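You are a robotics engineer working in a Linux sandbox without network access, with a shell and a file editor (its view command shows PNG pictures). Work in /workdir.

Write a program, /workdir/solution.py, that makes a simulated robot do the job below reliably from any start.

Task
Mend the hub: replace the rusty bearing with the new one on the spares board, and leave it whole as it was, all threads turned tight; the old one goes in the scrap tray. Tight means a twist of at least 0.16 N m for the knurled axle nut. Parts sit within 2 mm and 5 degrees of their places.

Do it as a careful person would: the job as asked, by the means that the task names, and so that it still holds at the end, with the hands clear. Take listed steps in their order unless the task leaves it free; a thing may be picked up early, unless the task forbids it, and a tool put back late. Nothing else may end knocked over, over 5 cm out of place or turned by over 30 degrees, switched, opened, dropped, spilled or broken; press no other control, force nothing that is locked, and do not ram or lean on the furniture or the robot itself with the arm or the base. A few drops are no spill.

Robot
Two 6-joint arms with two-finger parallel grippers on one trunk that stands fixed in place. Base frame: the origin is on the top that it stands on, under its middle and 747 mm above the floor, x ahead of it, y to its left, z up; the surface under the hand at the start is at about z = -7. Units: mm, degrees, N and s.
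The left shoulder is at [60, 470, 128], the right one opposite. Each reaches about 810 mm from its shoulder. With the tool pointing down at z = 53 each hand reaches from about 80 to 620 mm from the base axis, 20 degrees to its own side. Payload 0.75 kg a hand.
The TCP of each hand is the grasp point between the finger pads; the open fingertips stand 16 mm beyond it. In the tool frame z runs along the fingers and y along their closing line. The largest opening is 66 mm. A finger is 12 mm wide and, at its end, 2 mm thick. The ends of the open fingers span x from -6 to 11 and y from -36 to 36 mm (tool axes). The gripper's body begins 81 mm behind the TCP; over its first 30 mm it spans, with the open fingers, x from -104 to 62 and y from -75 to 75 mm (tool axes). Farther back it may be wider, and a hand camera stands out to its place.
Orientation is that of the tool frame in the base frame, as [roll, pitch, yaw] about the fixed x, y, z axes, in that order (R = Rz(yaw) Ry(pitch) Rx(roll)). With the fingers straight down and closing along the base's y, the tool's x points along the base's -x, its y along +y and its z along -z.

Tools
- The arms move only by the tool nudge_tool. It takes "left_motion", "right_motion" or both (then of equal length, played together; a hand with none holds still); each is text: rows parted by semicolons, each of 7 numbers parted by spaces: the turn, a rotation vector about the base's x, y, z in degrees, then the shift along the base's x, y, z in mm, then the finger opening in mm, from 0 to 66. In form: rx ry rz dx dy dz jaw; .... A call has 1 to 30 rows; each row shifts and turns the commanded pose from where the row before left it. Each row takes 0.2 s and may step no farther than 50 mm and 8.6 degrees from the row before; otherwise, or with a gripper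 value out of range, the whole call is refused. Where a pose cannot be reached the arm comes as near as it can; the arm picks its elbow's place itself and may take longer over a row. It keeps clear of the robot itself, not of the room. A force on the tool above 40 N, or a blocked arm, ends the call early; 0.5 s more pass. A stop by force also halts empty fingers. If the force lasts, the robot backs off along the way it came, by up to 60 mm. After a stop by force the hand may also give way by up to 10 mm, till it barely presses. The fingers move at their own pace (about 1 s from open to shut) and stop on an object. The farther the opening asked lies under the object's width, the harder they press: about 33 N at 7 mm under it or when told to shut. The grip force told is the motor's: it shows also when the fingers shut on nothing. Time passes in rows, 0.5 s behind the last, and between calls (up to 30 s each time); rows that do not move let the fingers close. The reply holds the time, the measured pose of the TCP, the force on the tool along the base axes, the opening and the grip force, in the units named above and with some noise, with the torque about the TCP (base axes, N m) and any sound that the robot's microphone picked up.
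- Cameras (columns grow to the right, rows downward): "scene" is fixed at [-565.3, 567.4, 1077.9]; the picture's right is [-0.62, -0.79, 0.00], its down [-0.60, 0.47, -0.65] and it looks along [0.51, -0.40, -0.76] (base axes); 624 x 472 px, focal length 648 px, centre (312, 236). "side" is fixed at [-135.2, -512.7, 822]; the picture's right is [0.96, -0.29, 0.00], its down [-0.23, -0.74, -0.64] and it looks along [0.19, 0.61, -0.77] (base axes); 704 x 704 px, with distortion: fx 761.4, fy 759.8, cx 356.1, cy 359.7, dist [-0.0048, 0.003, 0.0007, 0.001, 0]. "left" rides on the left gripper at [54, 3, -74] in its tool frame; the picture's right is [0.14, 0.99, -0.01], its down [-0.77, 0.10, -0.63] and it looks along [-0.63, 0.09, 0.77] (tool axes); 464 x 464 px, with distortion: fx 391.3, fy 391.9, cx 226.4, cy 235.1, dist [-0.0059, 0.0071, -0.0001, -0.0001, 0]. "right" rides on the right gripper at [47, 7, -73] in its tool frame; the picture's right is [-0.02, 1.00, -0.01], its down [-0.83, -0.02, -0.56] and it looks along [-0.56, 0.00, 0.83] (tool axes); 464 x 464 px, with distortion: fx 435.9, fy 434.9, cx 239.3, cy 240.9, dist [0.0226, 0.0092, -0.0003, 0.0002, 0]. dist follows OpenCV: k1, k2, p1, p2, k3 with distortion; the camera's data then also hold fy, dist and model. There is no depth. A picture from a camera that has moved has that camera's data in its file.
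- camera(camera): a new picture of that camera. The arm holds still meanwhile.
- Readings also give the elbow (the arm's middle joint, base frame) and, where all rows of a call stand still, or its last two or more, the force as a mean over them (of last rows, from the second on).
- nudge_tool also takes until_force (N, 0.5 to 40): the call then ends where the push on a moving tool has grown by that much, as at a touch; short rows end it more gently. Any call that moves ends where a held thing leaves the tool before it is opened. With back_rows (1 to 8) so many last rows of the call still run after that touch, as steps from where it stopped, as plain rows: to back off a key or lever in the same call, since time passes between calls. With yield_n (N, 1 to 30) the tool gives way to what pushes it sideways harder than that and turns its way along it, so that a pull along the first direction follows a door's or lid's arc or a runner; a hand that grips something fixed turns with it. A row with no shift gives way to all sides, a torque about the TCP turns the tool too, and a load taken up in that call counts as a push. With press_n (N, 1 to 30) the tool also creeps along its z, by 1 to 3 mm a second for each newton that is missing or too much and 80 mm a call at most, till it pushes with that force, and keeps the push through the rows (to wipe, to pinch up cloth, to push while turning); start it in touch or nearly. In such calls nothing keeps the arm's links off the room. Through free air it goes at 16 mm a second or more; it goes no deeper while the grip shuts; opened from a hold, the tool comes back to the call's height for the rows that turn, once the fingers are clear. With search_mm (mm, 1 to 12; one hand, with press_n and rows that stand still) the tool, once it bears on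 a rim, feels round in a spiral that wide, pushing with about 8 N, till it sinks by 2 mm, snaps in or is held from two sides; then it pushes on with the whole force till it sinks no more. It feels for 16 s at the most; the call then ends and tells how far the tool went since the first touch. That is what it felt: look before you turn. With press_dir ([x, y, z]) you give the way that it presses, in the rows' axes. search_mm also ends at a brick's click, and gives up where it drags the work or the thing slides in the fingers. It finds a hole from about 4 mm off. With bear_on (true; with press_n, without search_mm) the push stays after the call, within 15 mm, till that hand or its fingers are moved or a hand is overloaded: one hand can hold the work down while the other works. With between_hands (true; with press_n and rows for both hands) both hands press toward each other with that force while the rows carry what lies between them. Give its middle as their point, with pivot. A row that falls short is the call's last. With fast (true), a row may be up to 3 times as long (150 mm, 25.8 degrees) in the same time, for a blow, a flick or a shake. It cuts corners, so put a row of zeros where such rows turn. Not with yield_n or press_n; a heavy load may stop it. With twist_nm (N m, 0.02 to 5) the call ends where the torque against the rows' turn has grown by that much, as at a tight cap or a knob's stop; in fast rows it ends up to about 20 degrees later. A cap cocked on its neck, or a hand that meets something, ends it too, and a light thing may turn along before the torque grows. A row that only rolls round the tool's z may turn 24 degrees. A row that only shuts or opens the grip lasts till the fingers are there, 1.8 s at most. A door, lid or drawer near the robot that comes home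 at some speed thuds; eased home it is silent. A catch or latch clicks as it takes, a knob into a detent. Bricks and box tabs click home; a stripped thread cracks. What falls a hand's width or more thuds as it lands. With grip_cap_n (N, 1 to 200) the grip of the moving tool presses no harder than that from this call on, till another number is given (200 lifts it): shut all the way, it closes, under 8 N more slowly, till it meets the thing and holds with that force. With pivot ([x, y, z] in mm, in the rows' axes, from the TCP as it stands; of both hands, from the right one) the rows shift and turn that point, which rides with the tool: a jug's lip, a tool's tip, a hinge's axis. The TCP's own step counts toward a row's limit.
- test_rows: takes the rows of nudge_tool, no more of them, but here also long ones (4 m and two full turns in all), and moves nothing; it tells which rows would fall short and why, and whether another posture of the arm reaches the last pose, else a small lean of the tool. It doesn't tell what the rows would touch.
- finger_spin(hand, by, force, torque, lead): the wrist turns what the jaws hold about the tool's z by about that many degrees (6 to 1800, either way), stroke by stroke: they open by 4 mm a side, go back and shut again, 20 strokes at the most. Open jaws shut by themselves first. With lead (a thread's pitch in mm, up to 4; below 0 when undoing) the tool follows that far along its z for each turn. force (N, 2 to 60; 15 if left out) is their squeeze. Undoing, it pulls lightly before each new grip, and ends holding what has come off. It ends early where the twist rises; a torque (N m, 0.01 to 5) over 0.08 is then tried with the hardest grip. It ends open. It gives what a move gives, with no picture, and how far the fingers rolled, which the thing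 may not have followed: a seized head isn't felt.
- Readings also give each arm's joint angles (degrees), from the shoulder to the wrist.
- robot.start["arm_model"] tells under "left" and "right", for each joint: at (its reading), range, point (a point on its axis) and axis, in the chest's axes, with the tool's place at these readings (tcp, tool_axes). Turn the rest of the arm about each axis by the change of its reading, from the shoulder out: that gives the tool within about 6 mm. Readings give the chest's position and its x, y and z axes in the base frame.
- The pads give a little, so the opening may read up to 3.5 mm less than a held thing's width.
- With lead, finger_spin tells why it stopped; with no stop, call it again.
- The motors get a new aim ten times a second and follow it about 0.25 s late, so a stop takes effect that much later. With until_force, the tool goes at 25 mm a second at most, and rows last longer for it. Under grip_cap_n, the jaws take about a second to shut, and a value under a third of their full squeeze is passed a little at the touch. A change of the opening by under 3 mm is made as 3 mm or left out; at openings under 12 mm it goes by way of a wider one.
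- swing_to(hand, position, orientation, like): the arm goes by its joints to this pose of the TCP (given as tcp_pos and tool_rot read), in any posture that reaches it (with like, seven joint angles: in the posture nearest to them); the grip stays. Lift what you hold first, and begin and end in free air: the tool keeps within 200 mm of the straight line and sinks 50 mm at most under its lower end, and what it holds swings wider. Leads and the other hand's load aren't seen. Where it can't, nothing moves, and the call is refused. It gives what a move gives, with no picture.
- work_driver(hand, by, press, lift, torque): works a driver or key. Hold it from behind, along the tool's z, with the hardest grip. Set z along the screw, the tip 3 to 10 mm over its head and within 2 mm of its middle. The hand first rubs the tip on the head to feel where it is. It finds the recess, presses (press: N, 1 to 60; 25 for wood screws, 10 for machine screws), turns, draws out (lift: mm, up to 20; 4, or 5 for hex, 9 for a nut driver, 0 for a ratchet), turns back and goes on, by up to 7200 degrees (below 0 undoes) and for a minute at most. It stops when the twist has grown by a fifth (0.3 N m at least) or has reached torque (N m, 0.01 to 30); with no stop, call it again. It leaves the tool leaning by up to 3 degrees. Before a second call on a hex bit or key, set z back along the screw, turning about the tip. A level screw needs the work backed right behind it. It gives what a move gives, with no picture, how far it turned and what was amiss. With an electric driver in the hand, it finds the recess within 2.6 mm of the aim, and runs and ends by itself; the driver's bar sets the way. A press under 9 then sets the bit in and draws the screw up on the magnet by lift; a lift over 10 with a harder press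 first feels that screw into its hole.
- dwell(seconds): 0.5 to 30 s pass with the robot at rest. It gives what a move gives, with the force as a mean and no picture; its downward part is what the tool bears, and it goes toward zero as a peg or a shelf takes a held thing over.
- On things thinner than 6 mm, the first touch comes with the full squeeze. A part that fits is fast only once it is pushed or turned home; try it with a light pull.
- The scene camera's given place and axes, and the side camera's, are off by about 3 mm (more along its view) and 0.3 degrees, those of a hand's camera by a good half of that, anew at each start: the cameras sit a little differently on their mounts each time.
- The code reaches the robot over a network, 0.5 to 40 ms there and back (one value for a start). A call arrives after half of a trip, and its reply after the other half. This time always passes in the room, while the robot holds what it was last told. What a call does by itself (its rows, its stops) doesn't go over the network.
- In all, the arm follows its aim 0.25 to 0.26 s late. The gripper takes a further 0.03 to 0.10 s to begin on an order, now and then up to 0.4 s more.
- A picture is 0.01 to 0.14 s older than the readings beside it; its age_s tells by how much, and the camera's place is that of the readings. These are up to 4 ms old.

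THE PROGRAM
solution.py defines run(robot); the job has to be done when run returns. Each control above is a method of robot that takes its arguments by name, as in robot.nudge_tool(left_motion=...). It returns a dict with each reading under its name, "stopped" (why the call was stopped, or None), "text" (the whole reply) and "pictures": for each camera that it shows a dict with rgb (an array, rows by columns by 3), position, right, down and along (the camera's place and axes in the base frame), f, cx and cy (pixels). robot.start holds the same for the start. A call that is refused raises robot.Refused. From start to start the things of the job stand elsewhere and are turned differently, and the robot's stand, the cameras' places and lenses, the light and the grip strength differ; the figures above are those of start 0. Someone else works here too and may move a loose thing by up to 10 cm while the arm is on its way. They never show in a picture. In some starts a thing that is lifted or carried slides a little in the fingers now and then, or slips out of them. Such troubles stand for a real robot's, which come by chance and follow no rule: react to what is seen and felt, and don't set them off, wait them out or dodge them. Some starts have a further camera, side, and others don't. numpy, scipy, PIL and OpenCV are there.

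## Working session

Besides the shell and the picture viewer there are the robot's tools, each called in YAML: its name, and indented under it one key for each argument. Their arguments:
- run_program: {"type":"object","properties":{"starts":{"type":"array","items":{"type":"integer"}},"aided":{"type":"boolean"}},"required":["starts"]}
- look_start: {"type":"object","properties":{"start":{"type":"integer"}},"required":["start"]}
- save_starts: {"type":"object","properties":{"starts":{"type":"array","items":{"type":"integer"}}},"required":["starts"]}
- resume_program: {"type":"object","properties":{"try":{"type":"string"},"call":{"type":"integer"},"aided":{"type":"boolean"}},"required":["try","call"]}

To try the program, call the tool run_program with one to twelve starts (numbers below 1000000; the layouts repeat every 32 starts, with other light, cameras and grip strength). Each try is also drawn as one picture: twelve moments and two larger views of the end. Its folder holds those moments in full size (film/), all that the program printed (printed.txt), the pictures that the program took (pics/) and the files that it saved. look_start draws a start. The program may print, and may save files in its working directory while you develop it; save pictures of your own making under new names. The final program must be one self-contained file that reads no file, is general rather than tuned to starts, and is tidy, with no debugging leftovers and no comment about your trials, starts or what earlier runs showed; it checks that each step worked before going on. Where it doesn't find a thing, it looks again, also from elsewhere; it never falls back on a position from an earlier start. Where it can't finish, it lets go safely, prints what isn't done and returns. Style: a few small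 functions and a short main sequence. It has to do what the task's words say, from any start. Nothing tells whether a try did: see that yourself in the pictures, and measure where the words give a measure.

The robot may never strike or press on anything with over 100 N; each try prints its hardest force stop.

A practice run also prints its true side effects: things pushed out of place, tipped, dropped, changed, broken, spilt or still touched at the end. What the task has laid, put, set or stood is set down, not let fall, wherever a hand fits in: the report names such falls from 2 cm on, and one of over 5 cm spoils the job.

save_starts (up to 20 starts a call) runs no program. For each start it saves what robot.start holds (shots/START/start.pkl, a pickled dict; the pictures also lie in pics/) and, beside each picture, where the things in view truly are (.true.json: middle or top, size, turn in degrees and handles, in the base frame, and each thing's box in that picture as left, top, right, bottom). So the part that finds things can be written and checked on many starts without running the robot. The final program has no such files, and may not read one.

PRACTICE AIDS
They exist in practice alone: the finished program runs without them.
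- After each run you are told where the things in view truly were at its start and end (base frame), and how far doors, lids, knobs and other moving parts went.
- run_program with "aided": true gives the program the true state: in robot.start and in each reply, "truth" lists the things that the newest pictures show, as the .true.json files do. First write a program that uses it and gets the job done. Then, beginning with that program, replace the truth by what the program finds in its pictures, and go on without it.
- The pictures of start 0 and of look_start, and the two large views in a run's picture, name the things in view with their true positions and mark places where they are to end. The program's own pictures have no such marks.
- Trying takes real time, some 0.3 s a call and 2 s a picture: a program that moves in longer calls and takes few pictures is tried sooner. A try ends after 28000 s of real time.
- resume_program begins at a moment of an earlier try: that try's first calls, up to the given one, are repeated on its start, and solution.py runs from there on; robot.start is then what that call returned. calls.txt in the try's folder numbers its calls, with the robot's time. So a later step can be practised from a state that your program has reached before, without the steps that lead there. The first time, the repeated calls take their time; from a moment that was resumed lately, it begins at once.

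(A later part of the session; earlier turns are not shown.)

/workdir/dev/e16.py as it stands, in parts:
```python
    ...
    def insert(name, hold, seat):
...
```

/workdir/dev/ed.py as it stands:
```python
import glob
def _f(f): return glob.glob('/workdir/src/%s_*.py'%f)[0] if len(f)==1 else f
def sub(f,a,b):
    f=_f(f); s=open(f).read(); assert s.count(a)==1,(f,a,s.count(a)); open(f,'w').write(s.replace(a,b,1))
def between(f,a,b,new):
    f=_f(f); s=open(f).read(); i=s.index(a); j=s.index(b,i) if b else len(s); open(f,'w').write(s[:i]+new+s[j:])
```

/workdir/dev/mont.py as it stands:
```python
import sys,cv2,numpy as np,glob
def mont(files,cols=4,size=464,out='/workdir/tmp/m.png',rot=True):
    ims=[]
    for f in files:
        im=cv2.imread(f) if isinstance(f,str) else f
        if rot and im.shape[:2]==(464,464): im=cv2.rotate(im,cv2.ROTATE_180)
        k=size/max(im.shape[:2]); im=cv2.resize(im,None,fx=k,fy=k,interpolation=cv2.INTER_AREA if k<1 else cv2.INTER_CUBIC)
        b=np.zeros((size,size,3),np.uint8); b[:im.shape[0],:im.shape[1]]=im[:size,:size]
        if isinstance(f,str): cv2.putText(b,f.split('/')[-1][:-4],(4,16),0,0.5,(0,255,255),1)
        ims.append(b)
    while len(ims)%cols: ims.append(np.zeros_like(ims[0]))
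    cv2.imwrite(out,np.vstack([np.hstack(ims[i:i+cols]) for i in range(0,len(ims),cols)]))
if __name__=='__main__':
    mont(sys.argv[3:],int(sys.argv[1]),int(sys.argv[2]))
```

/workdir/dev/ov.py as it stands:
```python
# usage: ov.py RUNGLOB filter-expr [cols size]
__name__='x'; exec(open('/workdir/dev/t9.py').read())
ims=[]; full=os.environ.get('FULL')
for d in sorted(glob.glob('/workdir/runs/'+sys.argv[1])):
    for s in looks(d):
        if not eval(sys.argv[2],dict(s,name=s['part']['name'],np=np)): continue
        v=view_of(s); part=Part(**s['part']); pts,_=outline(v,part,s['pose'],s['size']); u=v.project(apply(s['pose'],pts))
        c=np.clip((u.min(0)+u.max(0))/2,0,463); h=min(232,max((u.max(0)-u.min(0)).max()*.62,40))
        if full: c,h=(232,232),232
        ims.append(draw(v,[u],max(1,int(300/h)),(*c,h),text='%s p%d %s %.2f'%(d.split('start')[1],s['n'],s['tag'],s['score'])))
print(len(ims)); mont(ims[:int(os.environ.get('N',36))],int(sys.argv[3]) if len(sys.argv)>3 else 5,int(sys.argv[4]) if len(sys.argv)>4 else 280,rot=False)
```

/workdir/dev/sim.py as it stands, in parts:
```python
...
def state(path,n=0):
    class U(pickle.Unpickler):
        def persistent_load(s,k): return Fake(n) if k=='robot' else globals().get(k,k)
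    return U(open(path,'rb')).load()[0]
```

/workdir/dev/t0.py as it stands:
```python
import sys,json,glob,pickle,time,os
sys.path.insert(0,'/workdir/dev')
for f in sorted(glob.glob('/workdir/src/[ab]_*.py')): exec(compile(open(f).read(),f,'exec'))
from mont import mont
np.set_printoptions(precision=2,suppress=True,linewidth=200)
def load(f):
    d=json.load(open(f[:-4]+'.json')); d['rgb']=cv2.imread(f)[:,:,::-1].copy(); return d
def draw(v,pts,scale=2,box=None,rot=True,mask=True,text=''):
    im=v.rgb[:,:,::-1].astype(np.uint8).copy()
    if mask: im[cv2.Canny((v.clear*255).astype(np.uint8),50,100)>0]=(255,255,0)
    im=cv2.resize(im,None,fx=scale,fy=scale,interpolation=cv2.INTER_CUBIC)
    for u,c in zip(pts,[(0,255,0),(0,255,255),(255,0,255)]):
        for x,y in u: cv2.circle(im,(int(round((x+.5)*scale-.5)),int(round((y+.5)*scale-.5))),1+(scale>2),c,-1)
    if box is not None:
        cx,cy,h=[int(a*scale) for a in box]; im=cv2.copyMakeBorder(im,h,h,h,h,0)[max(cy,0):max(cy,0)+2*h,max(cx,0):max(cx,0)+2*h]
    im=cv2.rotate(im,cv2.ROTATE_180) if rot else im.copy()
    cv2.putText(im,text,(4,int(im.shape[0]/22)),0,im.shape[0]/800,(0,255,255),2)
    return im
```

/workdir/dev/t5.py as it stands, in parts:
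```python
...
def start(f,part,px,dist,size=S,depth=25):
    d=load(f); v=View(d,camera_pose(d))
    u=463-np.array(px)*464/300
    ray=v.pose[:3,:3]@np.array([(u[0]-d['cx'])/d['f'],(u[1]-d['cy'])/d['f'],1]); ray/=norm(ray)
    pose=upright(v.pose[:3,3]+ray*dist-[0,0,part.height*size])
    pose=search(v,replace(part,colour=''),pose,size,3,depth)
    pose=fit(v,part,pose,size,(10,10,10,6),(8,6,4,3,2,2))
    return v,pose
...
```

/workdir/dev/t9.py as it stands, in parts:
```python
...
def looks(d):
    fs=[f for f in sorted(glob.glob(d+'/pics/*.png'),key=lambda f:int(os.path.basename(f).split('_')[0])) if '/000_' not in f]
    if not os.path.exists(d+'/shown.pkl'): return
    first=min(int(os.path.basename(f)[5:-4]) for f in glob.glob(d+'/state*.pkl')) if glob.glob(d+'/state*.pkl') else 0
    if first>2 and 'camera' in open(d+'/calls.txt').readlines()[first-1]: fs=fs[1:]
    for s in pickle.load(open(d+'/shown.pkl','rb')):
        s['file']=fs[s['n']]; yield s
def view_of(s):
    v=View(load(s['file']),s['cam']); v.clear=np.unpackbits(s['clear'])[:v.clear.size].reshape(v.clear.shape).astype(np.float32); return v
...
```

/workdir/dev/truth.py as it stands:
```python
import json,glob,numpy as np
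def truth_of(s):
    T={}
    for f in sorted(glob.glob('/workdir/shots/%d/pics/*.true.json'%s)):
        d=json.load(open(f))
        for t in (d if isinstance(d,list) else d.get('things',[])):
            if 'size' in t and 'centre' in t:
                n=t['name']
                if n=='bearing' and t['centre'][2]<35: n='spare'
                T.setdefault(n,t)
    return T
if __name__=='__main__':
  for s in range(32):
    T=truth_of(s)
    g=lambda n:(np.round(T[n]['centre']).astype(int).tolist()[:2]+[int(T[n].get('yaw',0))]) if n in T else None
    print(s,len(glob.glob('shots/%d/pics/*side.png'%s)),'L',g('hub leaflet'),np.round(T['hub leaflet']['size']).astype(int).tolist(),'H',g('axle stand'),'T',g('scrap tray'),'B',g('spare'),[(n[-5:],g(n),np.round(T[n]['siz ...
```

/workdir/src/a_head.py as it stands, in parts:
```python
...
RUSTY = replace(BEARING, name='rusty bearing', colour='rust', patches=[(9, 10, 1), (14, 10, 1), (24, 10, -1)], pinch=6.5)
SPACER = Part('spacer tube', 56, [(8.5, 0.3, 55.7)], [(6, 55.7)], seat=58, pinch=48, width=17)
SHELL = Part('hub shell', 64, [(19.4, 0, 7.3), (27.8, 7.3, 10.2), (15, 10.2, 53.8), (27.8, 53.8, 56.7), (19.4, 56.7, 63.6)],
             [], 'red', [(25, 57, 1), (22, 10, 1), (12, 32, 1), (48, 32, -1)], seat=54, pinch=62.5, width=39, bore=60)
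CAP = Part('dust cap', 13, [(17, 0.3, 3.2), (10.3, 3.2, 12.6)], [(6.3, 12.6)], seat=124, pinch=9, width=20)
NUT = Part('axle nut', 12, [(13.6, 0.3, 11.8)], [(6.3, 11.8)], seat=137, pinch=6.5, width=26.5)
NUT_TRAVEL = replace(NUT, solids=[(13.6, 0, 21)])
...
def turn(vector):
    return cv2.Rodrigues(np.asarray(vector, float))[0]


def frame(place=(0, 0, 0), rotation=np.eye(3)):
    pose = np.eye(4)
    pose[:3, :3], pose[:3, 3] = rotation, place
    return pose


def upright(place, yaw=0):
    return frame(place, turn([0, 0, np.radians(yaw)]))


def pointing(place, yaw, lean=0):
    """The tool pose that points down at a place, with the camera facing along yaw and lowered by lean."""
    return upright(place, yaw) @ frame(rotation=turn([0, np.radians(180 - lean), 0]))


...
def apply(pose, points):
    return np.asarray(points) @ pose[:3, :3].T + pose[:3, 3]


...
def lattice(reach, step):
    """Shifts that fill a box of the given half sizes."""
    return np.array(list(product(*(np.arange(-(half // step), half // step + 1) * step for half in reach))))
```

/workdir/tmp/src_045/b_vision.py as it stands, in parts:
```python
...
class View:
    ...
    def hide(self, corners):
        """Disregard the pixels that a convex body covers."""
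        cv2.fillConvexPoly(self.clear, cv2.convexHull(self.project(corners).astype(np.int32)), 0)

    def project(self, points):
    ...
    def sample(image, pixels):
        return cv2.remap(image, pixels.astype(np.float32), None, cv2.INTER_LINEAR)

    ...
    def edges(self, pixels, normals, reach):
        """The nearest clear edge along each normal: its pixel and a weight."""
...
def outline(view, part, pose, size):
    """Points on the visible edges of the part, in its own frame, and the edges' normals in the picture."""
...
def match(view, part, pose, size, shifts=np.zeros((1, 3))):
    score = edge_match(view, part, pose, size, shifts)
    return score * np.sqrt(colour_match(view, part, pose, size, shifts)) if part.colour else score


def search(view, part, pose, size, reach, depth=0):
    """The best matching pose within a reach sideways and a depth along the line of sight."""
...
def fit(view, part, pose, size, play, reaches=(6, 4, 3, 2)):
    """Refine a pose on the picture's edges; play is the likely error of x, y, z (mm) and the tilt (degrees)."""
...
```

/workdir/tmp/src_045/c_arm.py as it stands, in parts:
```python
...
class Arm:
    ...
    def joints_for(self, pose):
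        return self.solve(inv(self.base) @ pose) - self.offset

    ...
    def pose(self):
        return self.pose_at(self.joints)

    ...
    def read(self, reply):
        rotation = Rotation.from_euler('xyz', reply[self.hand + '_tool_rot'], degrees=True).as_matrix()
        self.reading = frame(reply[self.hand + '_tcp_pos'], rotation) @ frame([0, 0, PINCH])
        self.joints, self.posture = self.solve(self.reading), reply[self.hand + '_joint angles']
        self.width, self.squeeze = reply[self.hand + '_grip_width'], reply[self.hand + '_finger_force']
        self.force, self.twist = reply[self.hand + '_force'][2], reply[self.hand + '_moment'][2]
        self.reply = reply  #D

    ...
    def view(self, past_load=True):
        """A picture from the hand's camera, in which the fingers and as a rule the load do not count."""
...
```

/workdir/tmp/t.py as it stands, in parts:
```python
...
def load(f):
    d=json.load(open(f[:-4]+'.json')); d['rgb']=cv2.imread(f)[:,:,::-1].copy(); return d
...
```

```bash
cd /workdir && N=48 python3 dev/ov.py '047*' 'tag=="loose" and name in ("axle nut","spacer tube")' 8 200; cp tmp/m.png tmp/m1.png; N=48 python3 dev/ov.py '047*' 'tag=="loose" and name in ("dust cap","hub shell")' 8 200
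```

```text
35
44
```

View /workdir/tmp/m1.png

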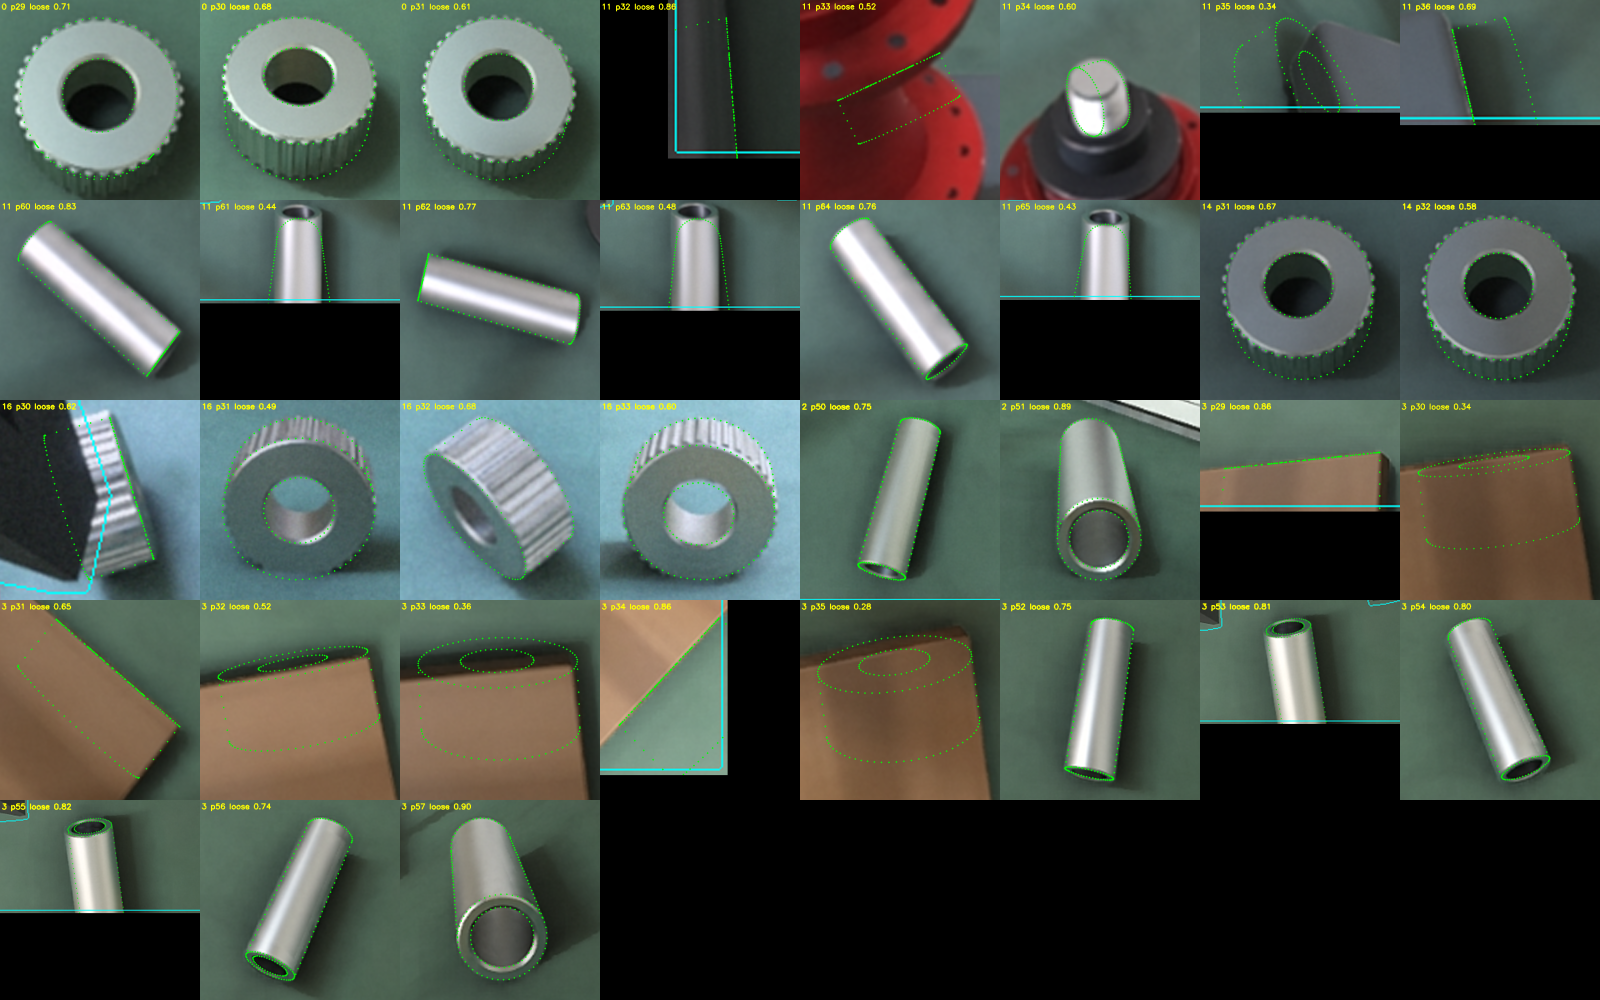

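View /workdir/tmp/m.png

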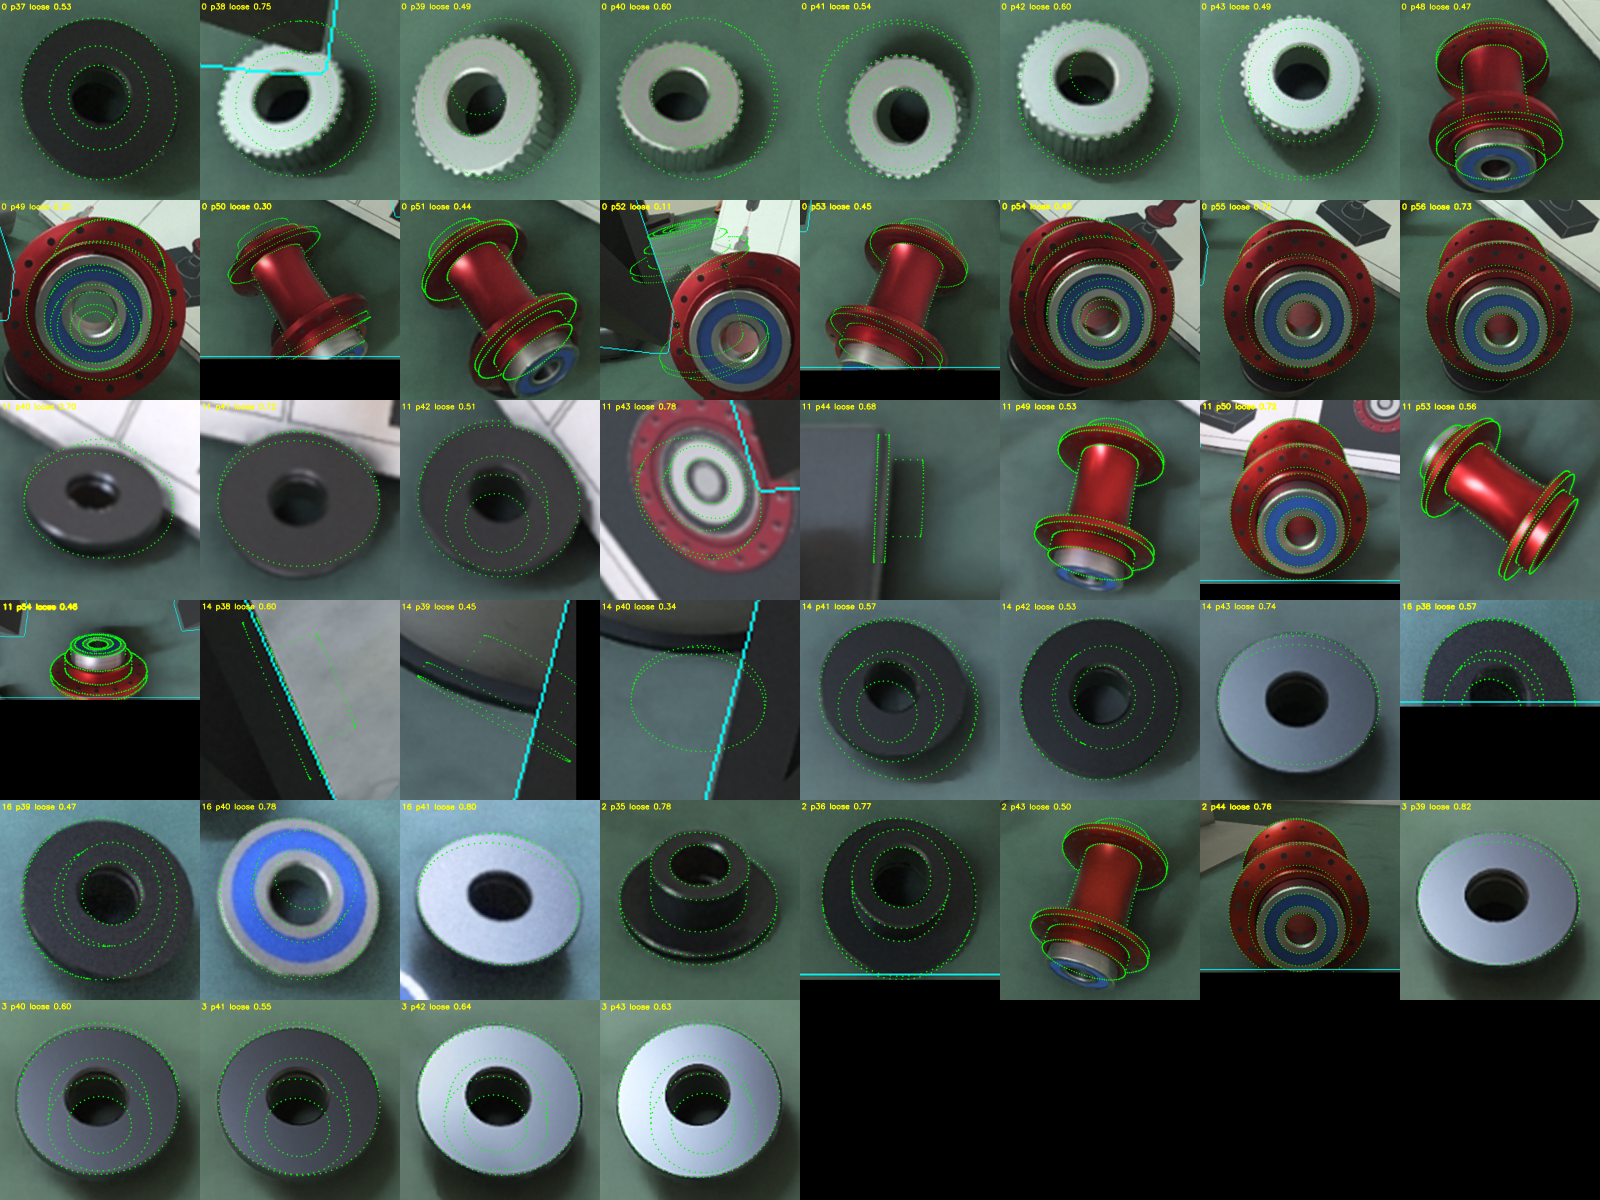

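```bash
cd /workdir && cat > dev/t29.py <<'E'
__name__='x'; exec(open('/workdir/dev/t9.py').read()); exec(open('/workdir/dev/sim.py').read())
d='/workdir/runs/047_start11'
L=[s for s in looks(d) if s['tag']=='loose']
for s in L[:1]+L[-1:]:
    print(s['n'],s['file'],[ {k:v for k,v in t.items() if k in('name','centre','yaw','tilt','size')} for t in s['truth']])
b=state(sorted(glob.glob(d+'/state*.pkl'),key=len)[-1],11)
a=b.arms[0]; print(a.links, a.shoulder, [ (r) for r in a.robot.start['arm_model']['left']['range']], a.robot.start['arm_model']['left']['axis'])
print(np.degrees(a.joints), a.posture); a=b.arms[1]; print(np.degrees(a.joints), a.posture)
for z in (230,280,330):
  for g in (30,45,60,70,80,90): print(z,g,np.degrees(a.joints_for(pointing([60,0,z],90,g))).round())
E
python3 dev/t29.py
```

```text
32 /workdir/runs/047_start11/pics/276_right.png [{'name': 'axle stand', 'centre': [178.0, -152.0, 64.0], 'size': [111.0, 83.0, 137.0], 'yaw': -94.0, 'tilt': 0}, {'name': 'bearing', 'centre': [204.0, -359.0, 0.0], 'size': [30.0, 29.0, 9.0], 'yaw': -133.0, 'tilt': 0}, {'name': 'hub shell', 'centre': [178.0, -152.0, 75.0], 'size': [52.0, 52.0, 59.0], 'yaw': -94.0, 'tilt': 0}, {'name': 'bearing', 'centre': [178.0, -152.0, 106.0], 'size': [30.0, 29.0, 9.0], 'yaw': -94.0, 'tilt': 0}, {'name': 'dust cap', 'centre': [178.0, -152.0, 116.0], 'size': [31.0, 31.0, 12.0], 'yaw': -94.0, 'tilt': 0}, {'name': 'knurled axle nut', 'centre': [220.0, -235.0, 8.0], 'size': [25.0, 24.0, 11.0], 'yaw': 34.0, 'tilt': 90}, {'name': 'scrap tray', 'size': [84.0, 109.0], 'yaw': 53.0}, {'name': 'hub leaflet', 'centre': [448.0, -78.0, 128.0], 'size': [420.0, 193.0, 265.0], 'yaw': -77.0, 'tilt': 0}, {'name': 'spares board', 'centre': [146.0, -327.0, 0.0], 'size': [78.0, 78.0, 8.0], 'yaw': -34.0, 'tilt':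 0}, {'name': 'orange t-shirt', 'centre': [433.0, 417.0, 28.0]}, {'name': 'scrap tray', 'centre': [190.0, 161.0, 6.0], 'size': [93.0, 118.0, 20.0], 'yaw': -127.0, 'tilt': 0}]
65 /workdir/runs/047_start11/pics/606_right.png [{'name': 'axle stand', 'centre': [178.0, -152.0, 64.0], 'size': [111.0, 83.0, 137.0], 'yaw': -94.0, 'tilt': 0}, {'name': 'bearing', 'centre': [204.0, -359.0, 0.0], 'size': [30.0, 29.0, 9.0], 'yaw': -133.0, 'tilt': 0}, {'name': 'spacer tube', 'centre': [306.0, -153.0, 3.0], 'size': [16.0, 15.0, 52.0], 'yaw': -158.0, 'tilt': 90}, {'name': 'hub shell', 'centre': [294.0, -251.0, 25.0], 'size': [52.0, 52.0, 59.0], 'yaw': -154.0, 'tilt': 0}, {'name': 'bearing', 'centre': [295.0, -251.0, 56.0], 'size': [30.0, 29.0, 9.0], 'yaw': -154.0, 'tilt': 1}, {'name': 'dust cap', 'centre': [359.0, -176.0, 2.0], 'size': [31.0, 31.0, 12.0], 'yaw': 114.0, 'tilt': 180}, {'name': 'knurled axle nut', 'centre': [220.0, -235.0, 8.0], 'size': [25.0, 24.0, 11.0], 'yaw': 34.0, 'tilt': 90}, {'name': 'scrap tray', 'size': [84.0, 109.0], 'yaw': 53.0}, {'name': 'hub leaflet', 'centre': [448.0, -78.0, 128.0], 'size': [420.0, 193.0, 265.0], 'yaw': -77.0, 'tilt': 0}, {'name': 'scrap tray', 'centre': [190.0, 161.0, 6.0], 'size': [93.0, 118.0, 20.0], 'yaw': -127.0, 'tilt': 0}, {'name': 'spares board', 'centre': [146.0, -327.0, 0.0], 'size': [78.0, 78.0, 8.0], 'yaw': -34.0, 'tilt': 0}, {'name': 'orange t-shirt', 'centre': [433.0, 417.0, 28.0]}]
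[305.9 300.  211.7] [ 59.9 470.  127.9] [[-175.0, 175.0], [-104.0, 70.0], [0.0, 0.0], [2.0, 178.0], [-175.0, 175.0], [-105.0, 126.0], [-175.0, 175.0]] [[0.0, 0.0, -1.0], [-0.0028, 1.0, 0.0], [0.0, 0.0, 0.0], [-0.0028, 1.0, 0.0], [-0.95, -0.0026, -0.3122], [-0.0023, 1.0, -0.0014], [0.0121, 0.0014, 0.9999]]
[-13.5  -2.4  75.3   2.1 106.9  -0.9] [13.5, -13.6, 0.0, 86.5, -2.1, 106.9, 0.8]
[ 66.9  20.8  83.    2.2  76.2 -10.4] [66.9, 9.6, 0.0, 94.3, 2.2, 76.2, -10.4]
230 30 [89. 12. 81.  2. 57. -0.]
230 45 [89.  4. 96.  2. 35. -0.]
230 60 [ 89.   0. 109.   3.  11.  -1.]
230 70 [ 89.   0. 116.   0.  -6.   2.]
230 80 [ 89.   2. 122.   1. -24.   1.]
230 90 [ 89.   7. 126.   2. -43.   0.]
280 30 [89. 12. 71.  2. 67. -0.]
280 45 [89.  3. 88.  2. 44. -0.]
280 60 [ 89.  -2. 102.   3.  21.  -1.]
280 70 [ 89.  -4. 110.   6.   4.  -4.]
280 80 [ 89.  -3. 116.   1. -13.   1.]
280 90 [ 89.   0. 121.   2. -31.   0.]
330 30 [89. 14. 59.  2. 77. -0.]
330 45 [89.  4. 78.  2. 54. -0.]
330 60 [89. -3. 93.  2. 30. -0.]
330 70 [ 89.  -6. 102.   3.  14.  -1.]
330 80 [ 89.  -6. 109.  -2.  -3.   4.]
330 90 [ 89.  -5. 115.   1. -20.   1.]
```

View /workdir/start0/pics/000_side.png

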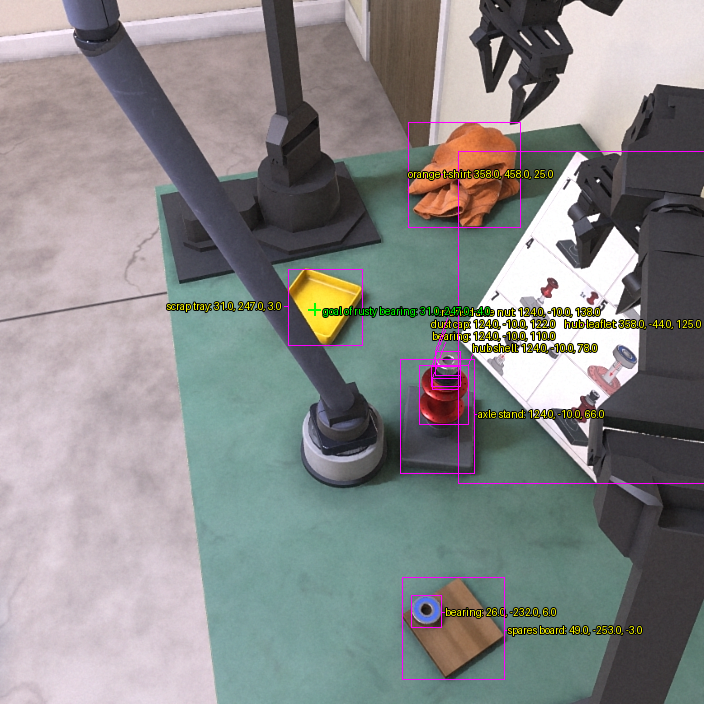

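```bash
cd /workdir && grep -h "helper sees" runs/04[0-5]*/dbg.txt | cut -c1-150 | head -12; python3 - <<'E'
import sys; sys.path.insert(0,'/workdir/dev')
from ed import *
sub('a',"[(6.3, 12.6)], seat=124","[(6.3, 0.3), (6.3, 12.6)], seat=124")
sub('a',"[(6.3, 11.8)], seat=137","[(6.3, 0.3), (6.3, 11.8)], seat=137")
sub('a',"[(6, 55.7)], seat=58","[(6, 0.3), (6, 55.7)], seat=58")
E
cat > dev/t30.py <<'E'
# candidates with features for every recorded loose look and each plain part
__name__='x'; exec(open('/workdir/dev/t9.py').read()); exec(open('/workdir/dev/sim.py').read())
cv2.setNumThreads(1)
def feats(view,part,pose,size):
    pts,nr=outline(view,part,pose,size); px=view.project(apply(pose,pts)); x,y=nr.T
    g=(view.sample(view.grain,px[None])[0]*np.c_[x*x-y*y,2*x*y]).sum(1); seen=view.sample(view.clear,px[None])[0]
    f,w=view.edges(px,nr,2); d=norm(f-px,axis=1)
    inner=(px+px.mean(0))/2
    hu=np.array([np.median(view.sample(h,inner[None])) for h in view.hues])
    return dict(px=px,g=g,seen=seen,w=w,d=d,nr=nr,hu=hu)
R=[]
for d in sorted(glob.glob('/workdir/runs/'+sys.argv[1])):
    n=int(d.split('start')[1]); b=state(sorted(glob.glob(d+'/state*.pkl'),key=len)[-1],n%32)
    for s in looks(d):
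        if s['tag']!='loose' or s['part']['colour']=='red': continue
        T={t['name']:t for t in s['truth'] if 'centre' in t}
        if 'axle stand' not in T: continue
        z0=T['axle stand']['centre'][2]-T['axle stand']['size'][2]/2
        for part,key in ((NUT,'knurled axle nut'),(CAP,'dust cap'),(SPACER,'spacer tube')):
            v=view_of(s); c,a=v.pose[:3,3],v.pose[:3,2]; place=c-a*c[2]/a[2]; reach=min(0.5*norm(c-place),120)
            for k,t in T.items():
                if k!=key and any(w in k for w in ('bearing','nut','cap','spacer','shell')):
                    v.hide(np.array(t['centre'])-[0,0,z0]+lattice((1,1,1),1)[np.r_[:13,14:27]]/norm(lattice((1,1,1),1)[np.r_[:13,14:27]],axis=1)[:,None]*max(t['size'])*.6) if (np.array(t['centre'])-c)@a>40 else 0
            middle=frame([0,0,part.height*b.size/2])
            H=[(0,0)]+[(180,0)]*(part is CAP)+[(90,y) for y in range(0,180,20)]*(part is not CAP)
            for tilt,yaw in H:
                p=upright([*place[:2],part.radius if tilt==90 else part.height/2],yaw)@frame(rotation=turn([0,np.radians(tilt),0]))@inv(middle)
                p=search(v,part,p,b.size,reach,16); p=fit(v,part,p,b.size,(5,5,5,10 if tilt==90 else .3))
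                m=(p@middle)[:3,3]; t=T.get(key); sight=(m-c)/norm(m-c)
                R.append(dict(run=n,n=s['n'],name=part.name,tilt=tilt,pose=p,m=m,score=match(v,part,p,b.size)[0],facing=abs(sight@p[:3,2]),
                    true=None if t is None else (np.array(t['centre'])-[0,0,z0],t['tilt'],v.sample(v.clear,v.project(np.array(t['centre'])-[0,0,z0])[None,None])[0,0]),**feats(v,part,p,b.size)))
pickle.dump(R,open('/workdir/tmp/'+sys.argv[2],'wb'))
E
export OMP_NUM_THREADS=1; (time python3 dev/t30.py '047_start1*' c1.pkl) 2>&1 | tail -4 & (time python3 dev/t30.py '04[67]_start[235]' c2.pkl) 2>&1 | tail -4; wait
```

```text
247/341  helper sees [ 5.97  6.36 -0.47] [-75.39  27.34 112.    -3.35 -29.52   2.65]
212/298  helper sees [ 7.25  2.38 -0.46] [-64.96  63.74  43.99 -73.62  83.66 110.17]
289/401  helper sees [-26.51   8.15   0.17] [-79.02  19.15 128.46   0.37 -39.37  -4.12]
286/399  helper sees [14.97  1.35  0.11] [ 75.05  15.07 135.1    3.02 -40.16   2.21]
262/337  helper sees [-1.28 -0.14 -1.49] [-63.84  63.32  45.01 -73.92  83.78 111.03]
269/353  helper sees [-0.97 -2.47  0.21] [ 82.47  18.49 127.67   1.53 -37.8    0.89]
289/380  helper sees [-0.75  1.77 -0.66] [-81.9   17.26 130.7    0.24 -40.14  -4.07]
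305/401  helper sees [1.72 0.49 0.14] [ 76.57  20.63 123.66   1.   -35.28   0.12]
315/421  helper sees [ 2.21  1.46 -0.29] [ 73.74  15.81 134.02   2.83 -39.5    1.05]

real	2m43.503s
user	2m23.580s
sys	0m16.642s

real	3m20.821s
user	2m55.472s
sys	0m22.766s
```

```bash
cd /workdir && cat > dev/t31.py <<'E'
import pickle,numpy as np
from numpy.linalg import norm
np.set_printoptions(precision=2,suppress=True,linewidth=220)
R=pickle.load(open('/workdir/tmp/c1.pkl','rb'))+pickle.load(open('/workdir/tmp/c2.pkl','rb'))
def sect(r,val,k=6):
    px=r['px']; c=(px.min(0)+px.max(0))/2; s=((np.arctan2(*(px-c).T)/(2*np.pi)+.5)*k).astype(int)%k
    return np.bincount(s,val*r['seen'],k)/np.maximum(np.bincount(s,None,k),1)
def ori(r,val,k=4):
    s=((np.arctan2(*r['nr'].T)/np.pi+1)*k).astype(int)%k
    return np.bincount(s,val*r['seen'],k)/np.maximum(np.bincount(s,None,k),1)
for r in R:
    t=r['true']; r['near']=t is not None and norm((r['m']-t[0])[:2])<14
    r['ok']=r['near'] and (abs(r['tilt']-t[1])<10 or (r['name']!='dust cap' and r['tilt']==0 and t[1]>170))
    r['f']=[r['score'],np.exp(np.log(np.clip(sect(r,r['g']),.03,1)).mean()),np.sort(sect(r,r['g']))[:2].mean(),(r['w']*(r['d']<1)).mean(),(r['w']*(r['d']<1)*np.clip(r['g'],0,1)).mean(),r['seen'].mean(),r['facing']]
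for name in ('axle nut','dust cap','spacer tube'):
    print(name,'score geo low2 sharp sharp*g seen facing')
    best={}
    for r in R:
        if r['name']==name and r['ok']:
            k=r['run'],r['n']
            if k not in best or r['score']>best[k]['score']: best[k]=r
    for r in sorted(best.values(),key=lambda r:(r['tilt'],-r['score']))[::2]: print('  T',r['run'],r['n'],r['tilt'],np.array(r['f']),r['hu'][:2],round(r['m'][2]))
    F=[r for r in R if r['name']==name and not r['ok'] and (r['facing']>.3 or name=='spacer tube')]; seen=set()
    for r in sorted(F,key=lambda r:-r['score']):
        k=r['run'],r['n'],r['tilt']
        if k not in seen and len(seen)<12: seen.add(k); print('  F',r['run'],r['n'],r['tilt'],np.array(r['f']),r['hu'][:2],r['m'].round(),'near'*int(r['near']))
E
python3 dev/t31.py
```

```text
axle nut score geo low2 sharp sharp*g seen facing
  T 5 46 0 [0.82 0.82 0.78 0.91 0.76 1.   0.89] [0.04 0.02] 4
  T 5 47 0 [0.63 0.64 0.53 0.63 0.46 1.   0.95] [-0.    0.09] 0
  T 11 40 90 [0.73 0.44 0.17 0.53 0.41 0.69 0.35] [-0.02  0.02] 16
  T 3 54 90 [0.65 0.64 0.56 0.83 0.57 1.   0.38] [-0.05 -0.01] 16
  T 16 32 90 [0.65 0.61 0.5  0.82 0.54 1.   0.33] [-0.13  0.03] 14
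  T 16 30 90 [0.57 0.26 0.05 0.4  0.27 0.66 0.03] [-0.18  0.  ] -1
  F 5 19 0 [0.97 0.97 0.96 0.8  0.78 1.   1.  ] [-0.03 -0.04] [   8. -272.    0.] 
  F 5 18 0 [0.93 0.93 0.89 0.58 0.54 1.   0.87] [-0.19  0.03] [  17. -268.   22.] 
  F 5 22 0 [0.91 0.91 0.88 0.72 0.68 1.   0.94] [-0.05  0.03] [ 149. -103.   -1.] 
  F 11 41 90 [0.86 0.32 0.07 0.48 0.42 0.62 0.83] [0.01 0.02] [ 443. -228.    7.] 
  F 11 42 0 [0.86 0.51 0.3  0.46 0.4  0.7  0.84] [ 0.08 -0.07] [ 425. -219.   11.] 
  F 3 32 0 [0.84 0.83 0.69 0.69 0.65 1.   0.79] [-0.05 -0.08] [ 123. -282.    3.] 
  F 11 41 0 [0.83 0.42 0.12 0.43 0.37 0.66 0.74] [0.01 0.02] [ 441. -226.    2.] 
  F 2 50 90 [0.81 0.8  0.77 0.78 0.64 1.   0.87] [-0.05 -0.03] [ 402. -101.   12.] 
  F 3 32 90 [0.67 0.57 0.42 0.5  0.41 0.91 0.6 ] [-0.02 -0.09] [ 133. -283.   -3.] 
  F 11 42 90 [0.61 0.26 0.14 0.26 0.19 0.59 0.51] [ 0.07 -0.07] [ 437. -215.    4.] 
  F 5 18 90 [0.61 0.63 0.5  0.37 0.29 1.   0.54] [-0.14 -0.06] [  -2. -278.   -6.] 
  F 2 50 0 [0.59 0.61 0.51 0.62 0.41 1.   0.64] [-0.05 -0.03] [ 404. -101.    6.] 
dust cap score geo low2 sharp sharp*g seen facing
  T 5 40 0 [0.81 0.81 0.71 0.73 0.63 1.   0.9 ] [-0.03  0.06] 6
  T 2 36 0 [0.77 0.71 0.68 0.63 0.54 0.94 0.95] [-0.06 -0.02] 4
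  T 5 41 0 [0.75 0.75 0.71 0.71 0.61 1.   0.95] [-0.03  0.06] 6
  T 3 43 180 [0.97 0.97 0.96 0.61 0.6  1.   0.91] [-0.09  0.08] 3
  T 3 40 180 [0.95 0.95 0.93 0.76 0.72 1.   0.91] [-0.07  0.11] 4
  T 3 41 180 [0.93 0.93 0.9  0.66 0.63 1.   0.89] [-0.07  0.1 ] 5
  T 14 43 180 [0.92 0.91 0.84 0.68 0.62 1.   0.88] [-0.13  0.13] 3
  T 14 41 180 [0.86 0.86 0.75 0.83 0.73 1.   0.93] [-0.07  0.07] 4
  T 11 60 180 [0.76 0.73 0.58 0.68 0.56 0.98 0.89] [0.01 0.02] 4
  T 11 40 180 [0.73 0.72 0.62 0.57 0.42 1.   0.7 ] [0.01 0.04] 1
  F 5 18 180 [0.97 0.97 0.96 0.76 0.74 1.   0.87] [-0.16  0.01] [   3. -279.   -9.] 
  F 3 32 180 [0.96 0.9  0.8  0.71 0.69 0.95 0.79] [-0.08 -0.04] [ 129. -283.   -6.] 
  F 5 19 180 [0.93 0.93 0.86 0.97 0.93 1.   1.  ] [-0.04 -0.02] [   8. -272.   -9.] 
  F 5 22 180 [0.93 0.93 0.91 0.85 0.8  1.   0.94] [-0.18  0.07] [ 149. -105.   -8.] 
  F 5 19 0 [0.93 0.92 0.88 0.44 0.42 1.   1.  ] [-0.05 -0.08] [   8. -273.  -12.] 
  F 11 42 180 [0.91 0.41 0.22 0.51 0.48 0.58 0.85] [ 0.07 -0.07] [ 426. -219.   10.] 
  F 5 18 0 [0.85 0.85 0.79 0.49 0.43 1.   0.87] [-0.15 -0.01] [   2. -279.   -9.] 
  F 11 41 0 [0.81 0.42 0.13 0.42 0.36 0.66 0.74] [0.01 0.02] [ 450. -227.   -8.] 
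  F 11 41 180 [0.81 0.4  0.13 0.38 0.3  0.69 0.74] [0.01 0.02] [ 451. -227.   -8.] 
  F 5 40 180 [0.81 0.8  0.72 0.61 0.54 1.   0.91] [-0.01  0.08] [-67. 156.  -3.] near
  F 5 22 0 [0.78 0.78 0.69 0.51 0.45 1.   0.93] [-0.09  0.03] [ 149. -105.    2.] 
  F 2 36 180 [0.77 0.66 0.53 0.52 0.45 0.86 0.95] [-0.08 -0.01] [289.  10.  -2.] near
spacer tube score geo low2 sharp sharp*g seen facing
  T 5 27 0 [0.78 0.69 0.52 0.81 0.71 1.   0.9 ] [-0.04 -0.14] 29
  T 11 60 90 [0.81 0.85 0.77 0.91 0.75 1.   0.12] [0.01 0.02] 6
  T 11 62 90 [0.74 0.79 0.64 0.77 0.63 1.   0.12] [0.01 0.03] 17
  T 3 56 90 [0.7  0.84 0.62 0.65 0.53 1.   0.38] [-0.02 -0.04] 4
  T 11 63 90 [0.66 0.44 0.15 0.54 0.42 0.77 0.48] [0.01 0.03] -13
  T 2 50 90 [0.61 0.78 0.59 0.55 0.35 1.   0.29] [-0.05 -0.07] 6
  T 3 55 90 [0.52 0.27 0.04 0.24 0.17 0.74 0.37] [ 0.01 -0.04] -5
  F 5 18 90 [0.81 0.22 0.01 0.61 0.54 0.73 0.18] [ 0.22 -0.24] [  43. -307.   25.] 
  F 5 47 90 [0.8  0.68 0.48 0.62 0.54 0.85 0.17] [ 0.18 -0.6 ] [161. 181.  20.] 
  F 16 33 0 [0.79 0.21 0.   0.63 0.58 0.73 0.12] [-0.03  0.07] [-122. -441.   31.] 
  F 3 54 90 [ 0.79  0.15 -0.    0.61  0.57  0.71  0.1 ] [-0.07  0.05] [157. -40.  -9.] 
  F 5 19 0 [0.77 0.76 0.58 0.32 0.29 1.   1.  ] [-0.06 -0.09] [   8. -272.   13.] 
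  F 11 33 90 [0.76 0.05 0.   0.54 0.47 0.58 0.11] [-0.07  0.08] [ 197. -102.   -8.] 
  F 3 30 90 [0.75 0.33 0.09 0.64 0.56 0.78 0.19] [ 0.27 -0.29] [ -23. -255.   17.] 
  F 11 44 90 [0.75 0.09 0.   0.56 0.54 0.67 0.09] [-0.07  0.08] [ 191. -109.   -4.] 
  F 3 29 90 [ 0.74  0.09 -0.01  0.48  0.45  0.61  0.14] [-0.2  -0.12] [ -89. -217.  -11.] 
  F 5 46 90 [0.72 0.08 0.   0.45 0.37 0.63 0.16] [-0.04  0.13] [181.  84.  -1.] 
  F 11 34 90 [ 0.7   0.05 -0.03  0.53  0.49  0.66  0.08] [-0.2  -0.06] [170. -29. -12.] 
  F 5 28 90 [0.69 0.05 0.   0.5  0.45 0.58 0.14] [-0.02  0.11] [306. -84.  14.] 
```

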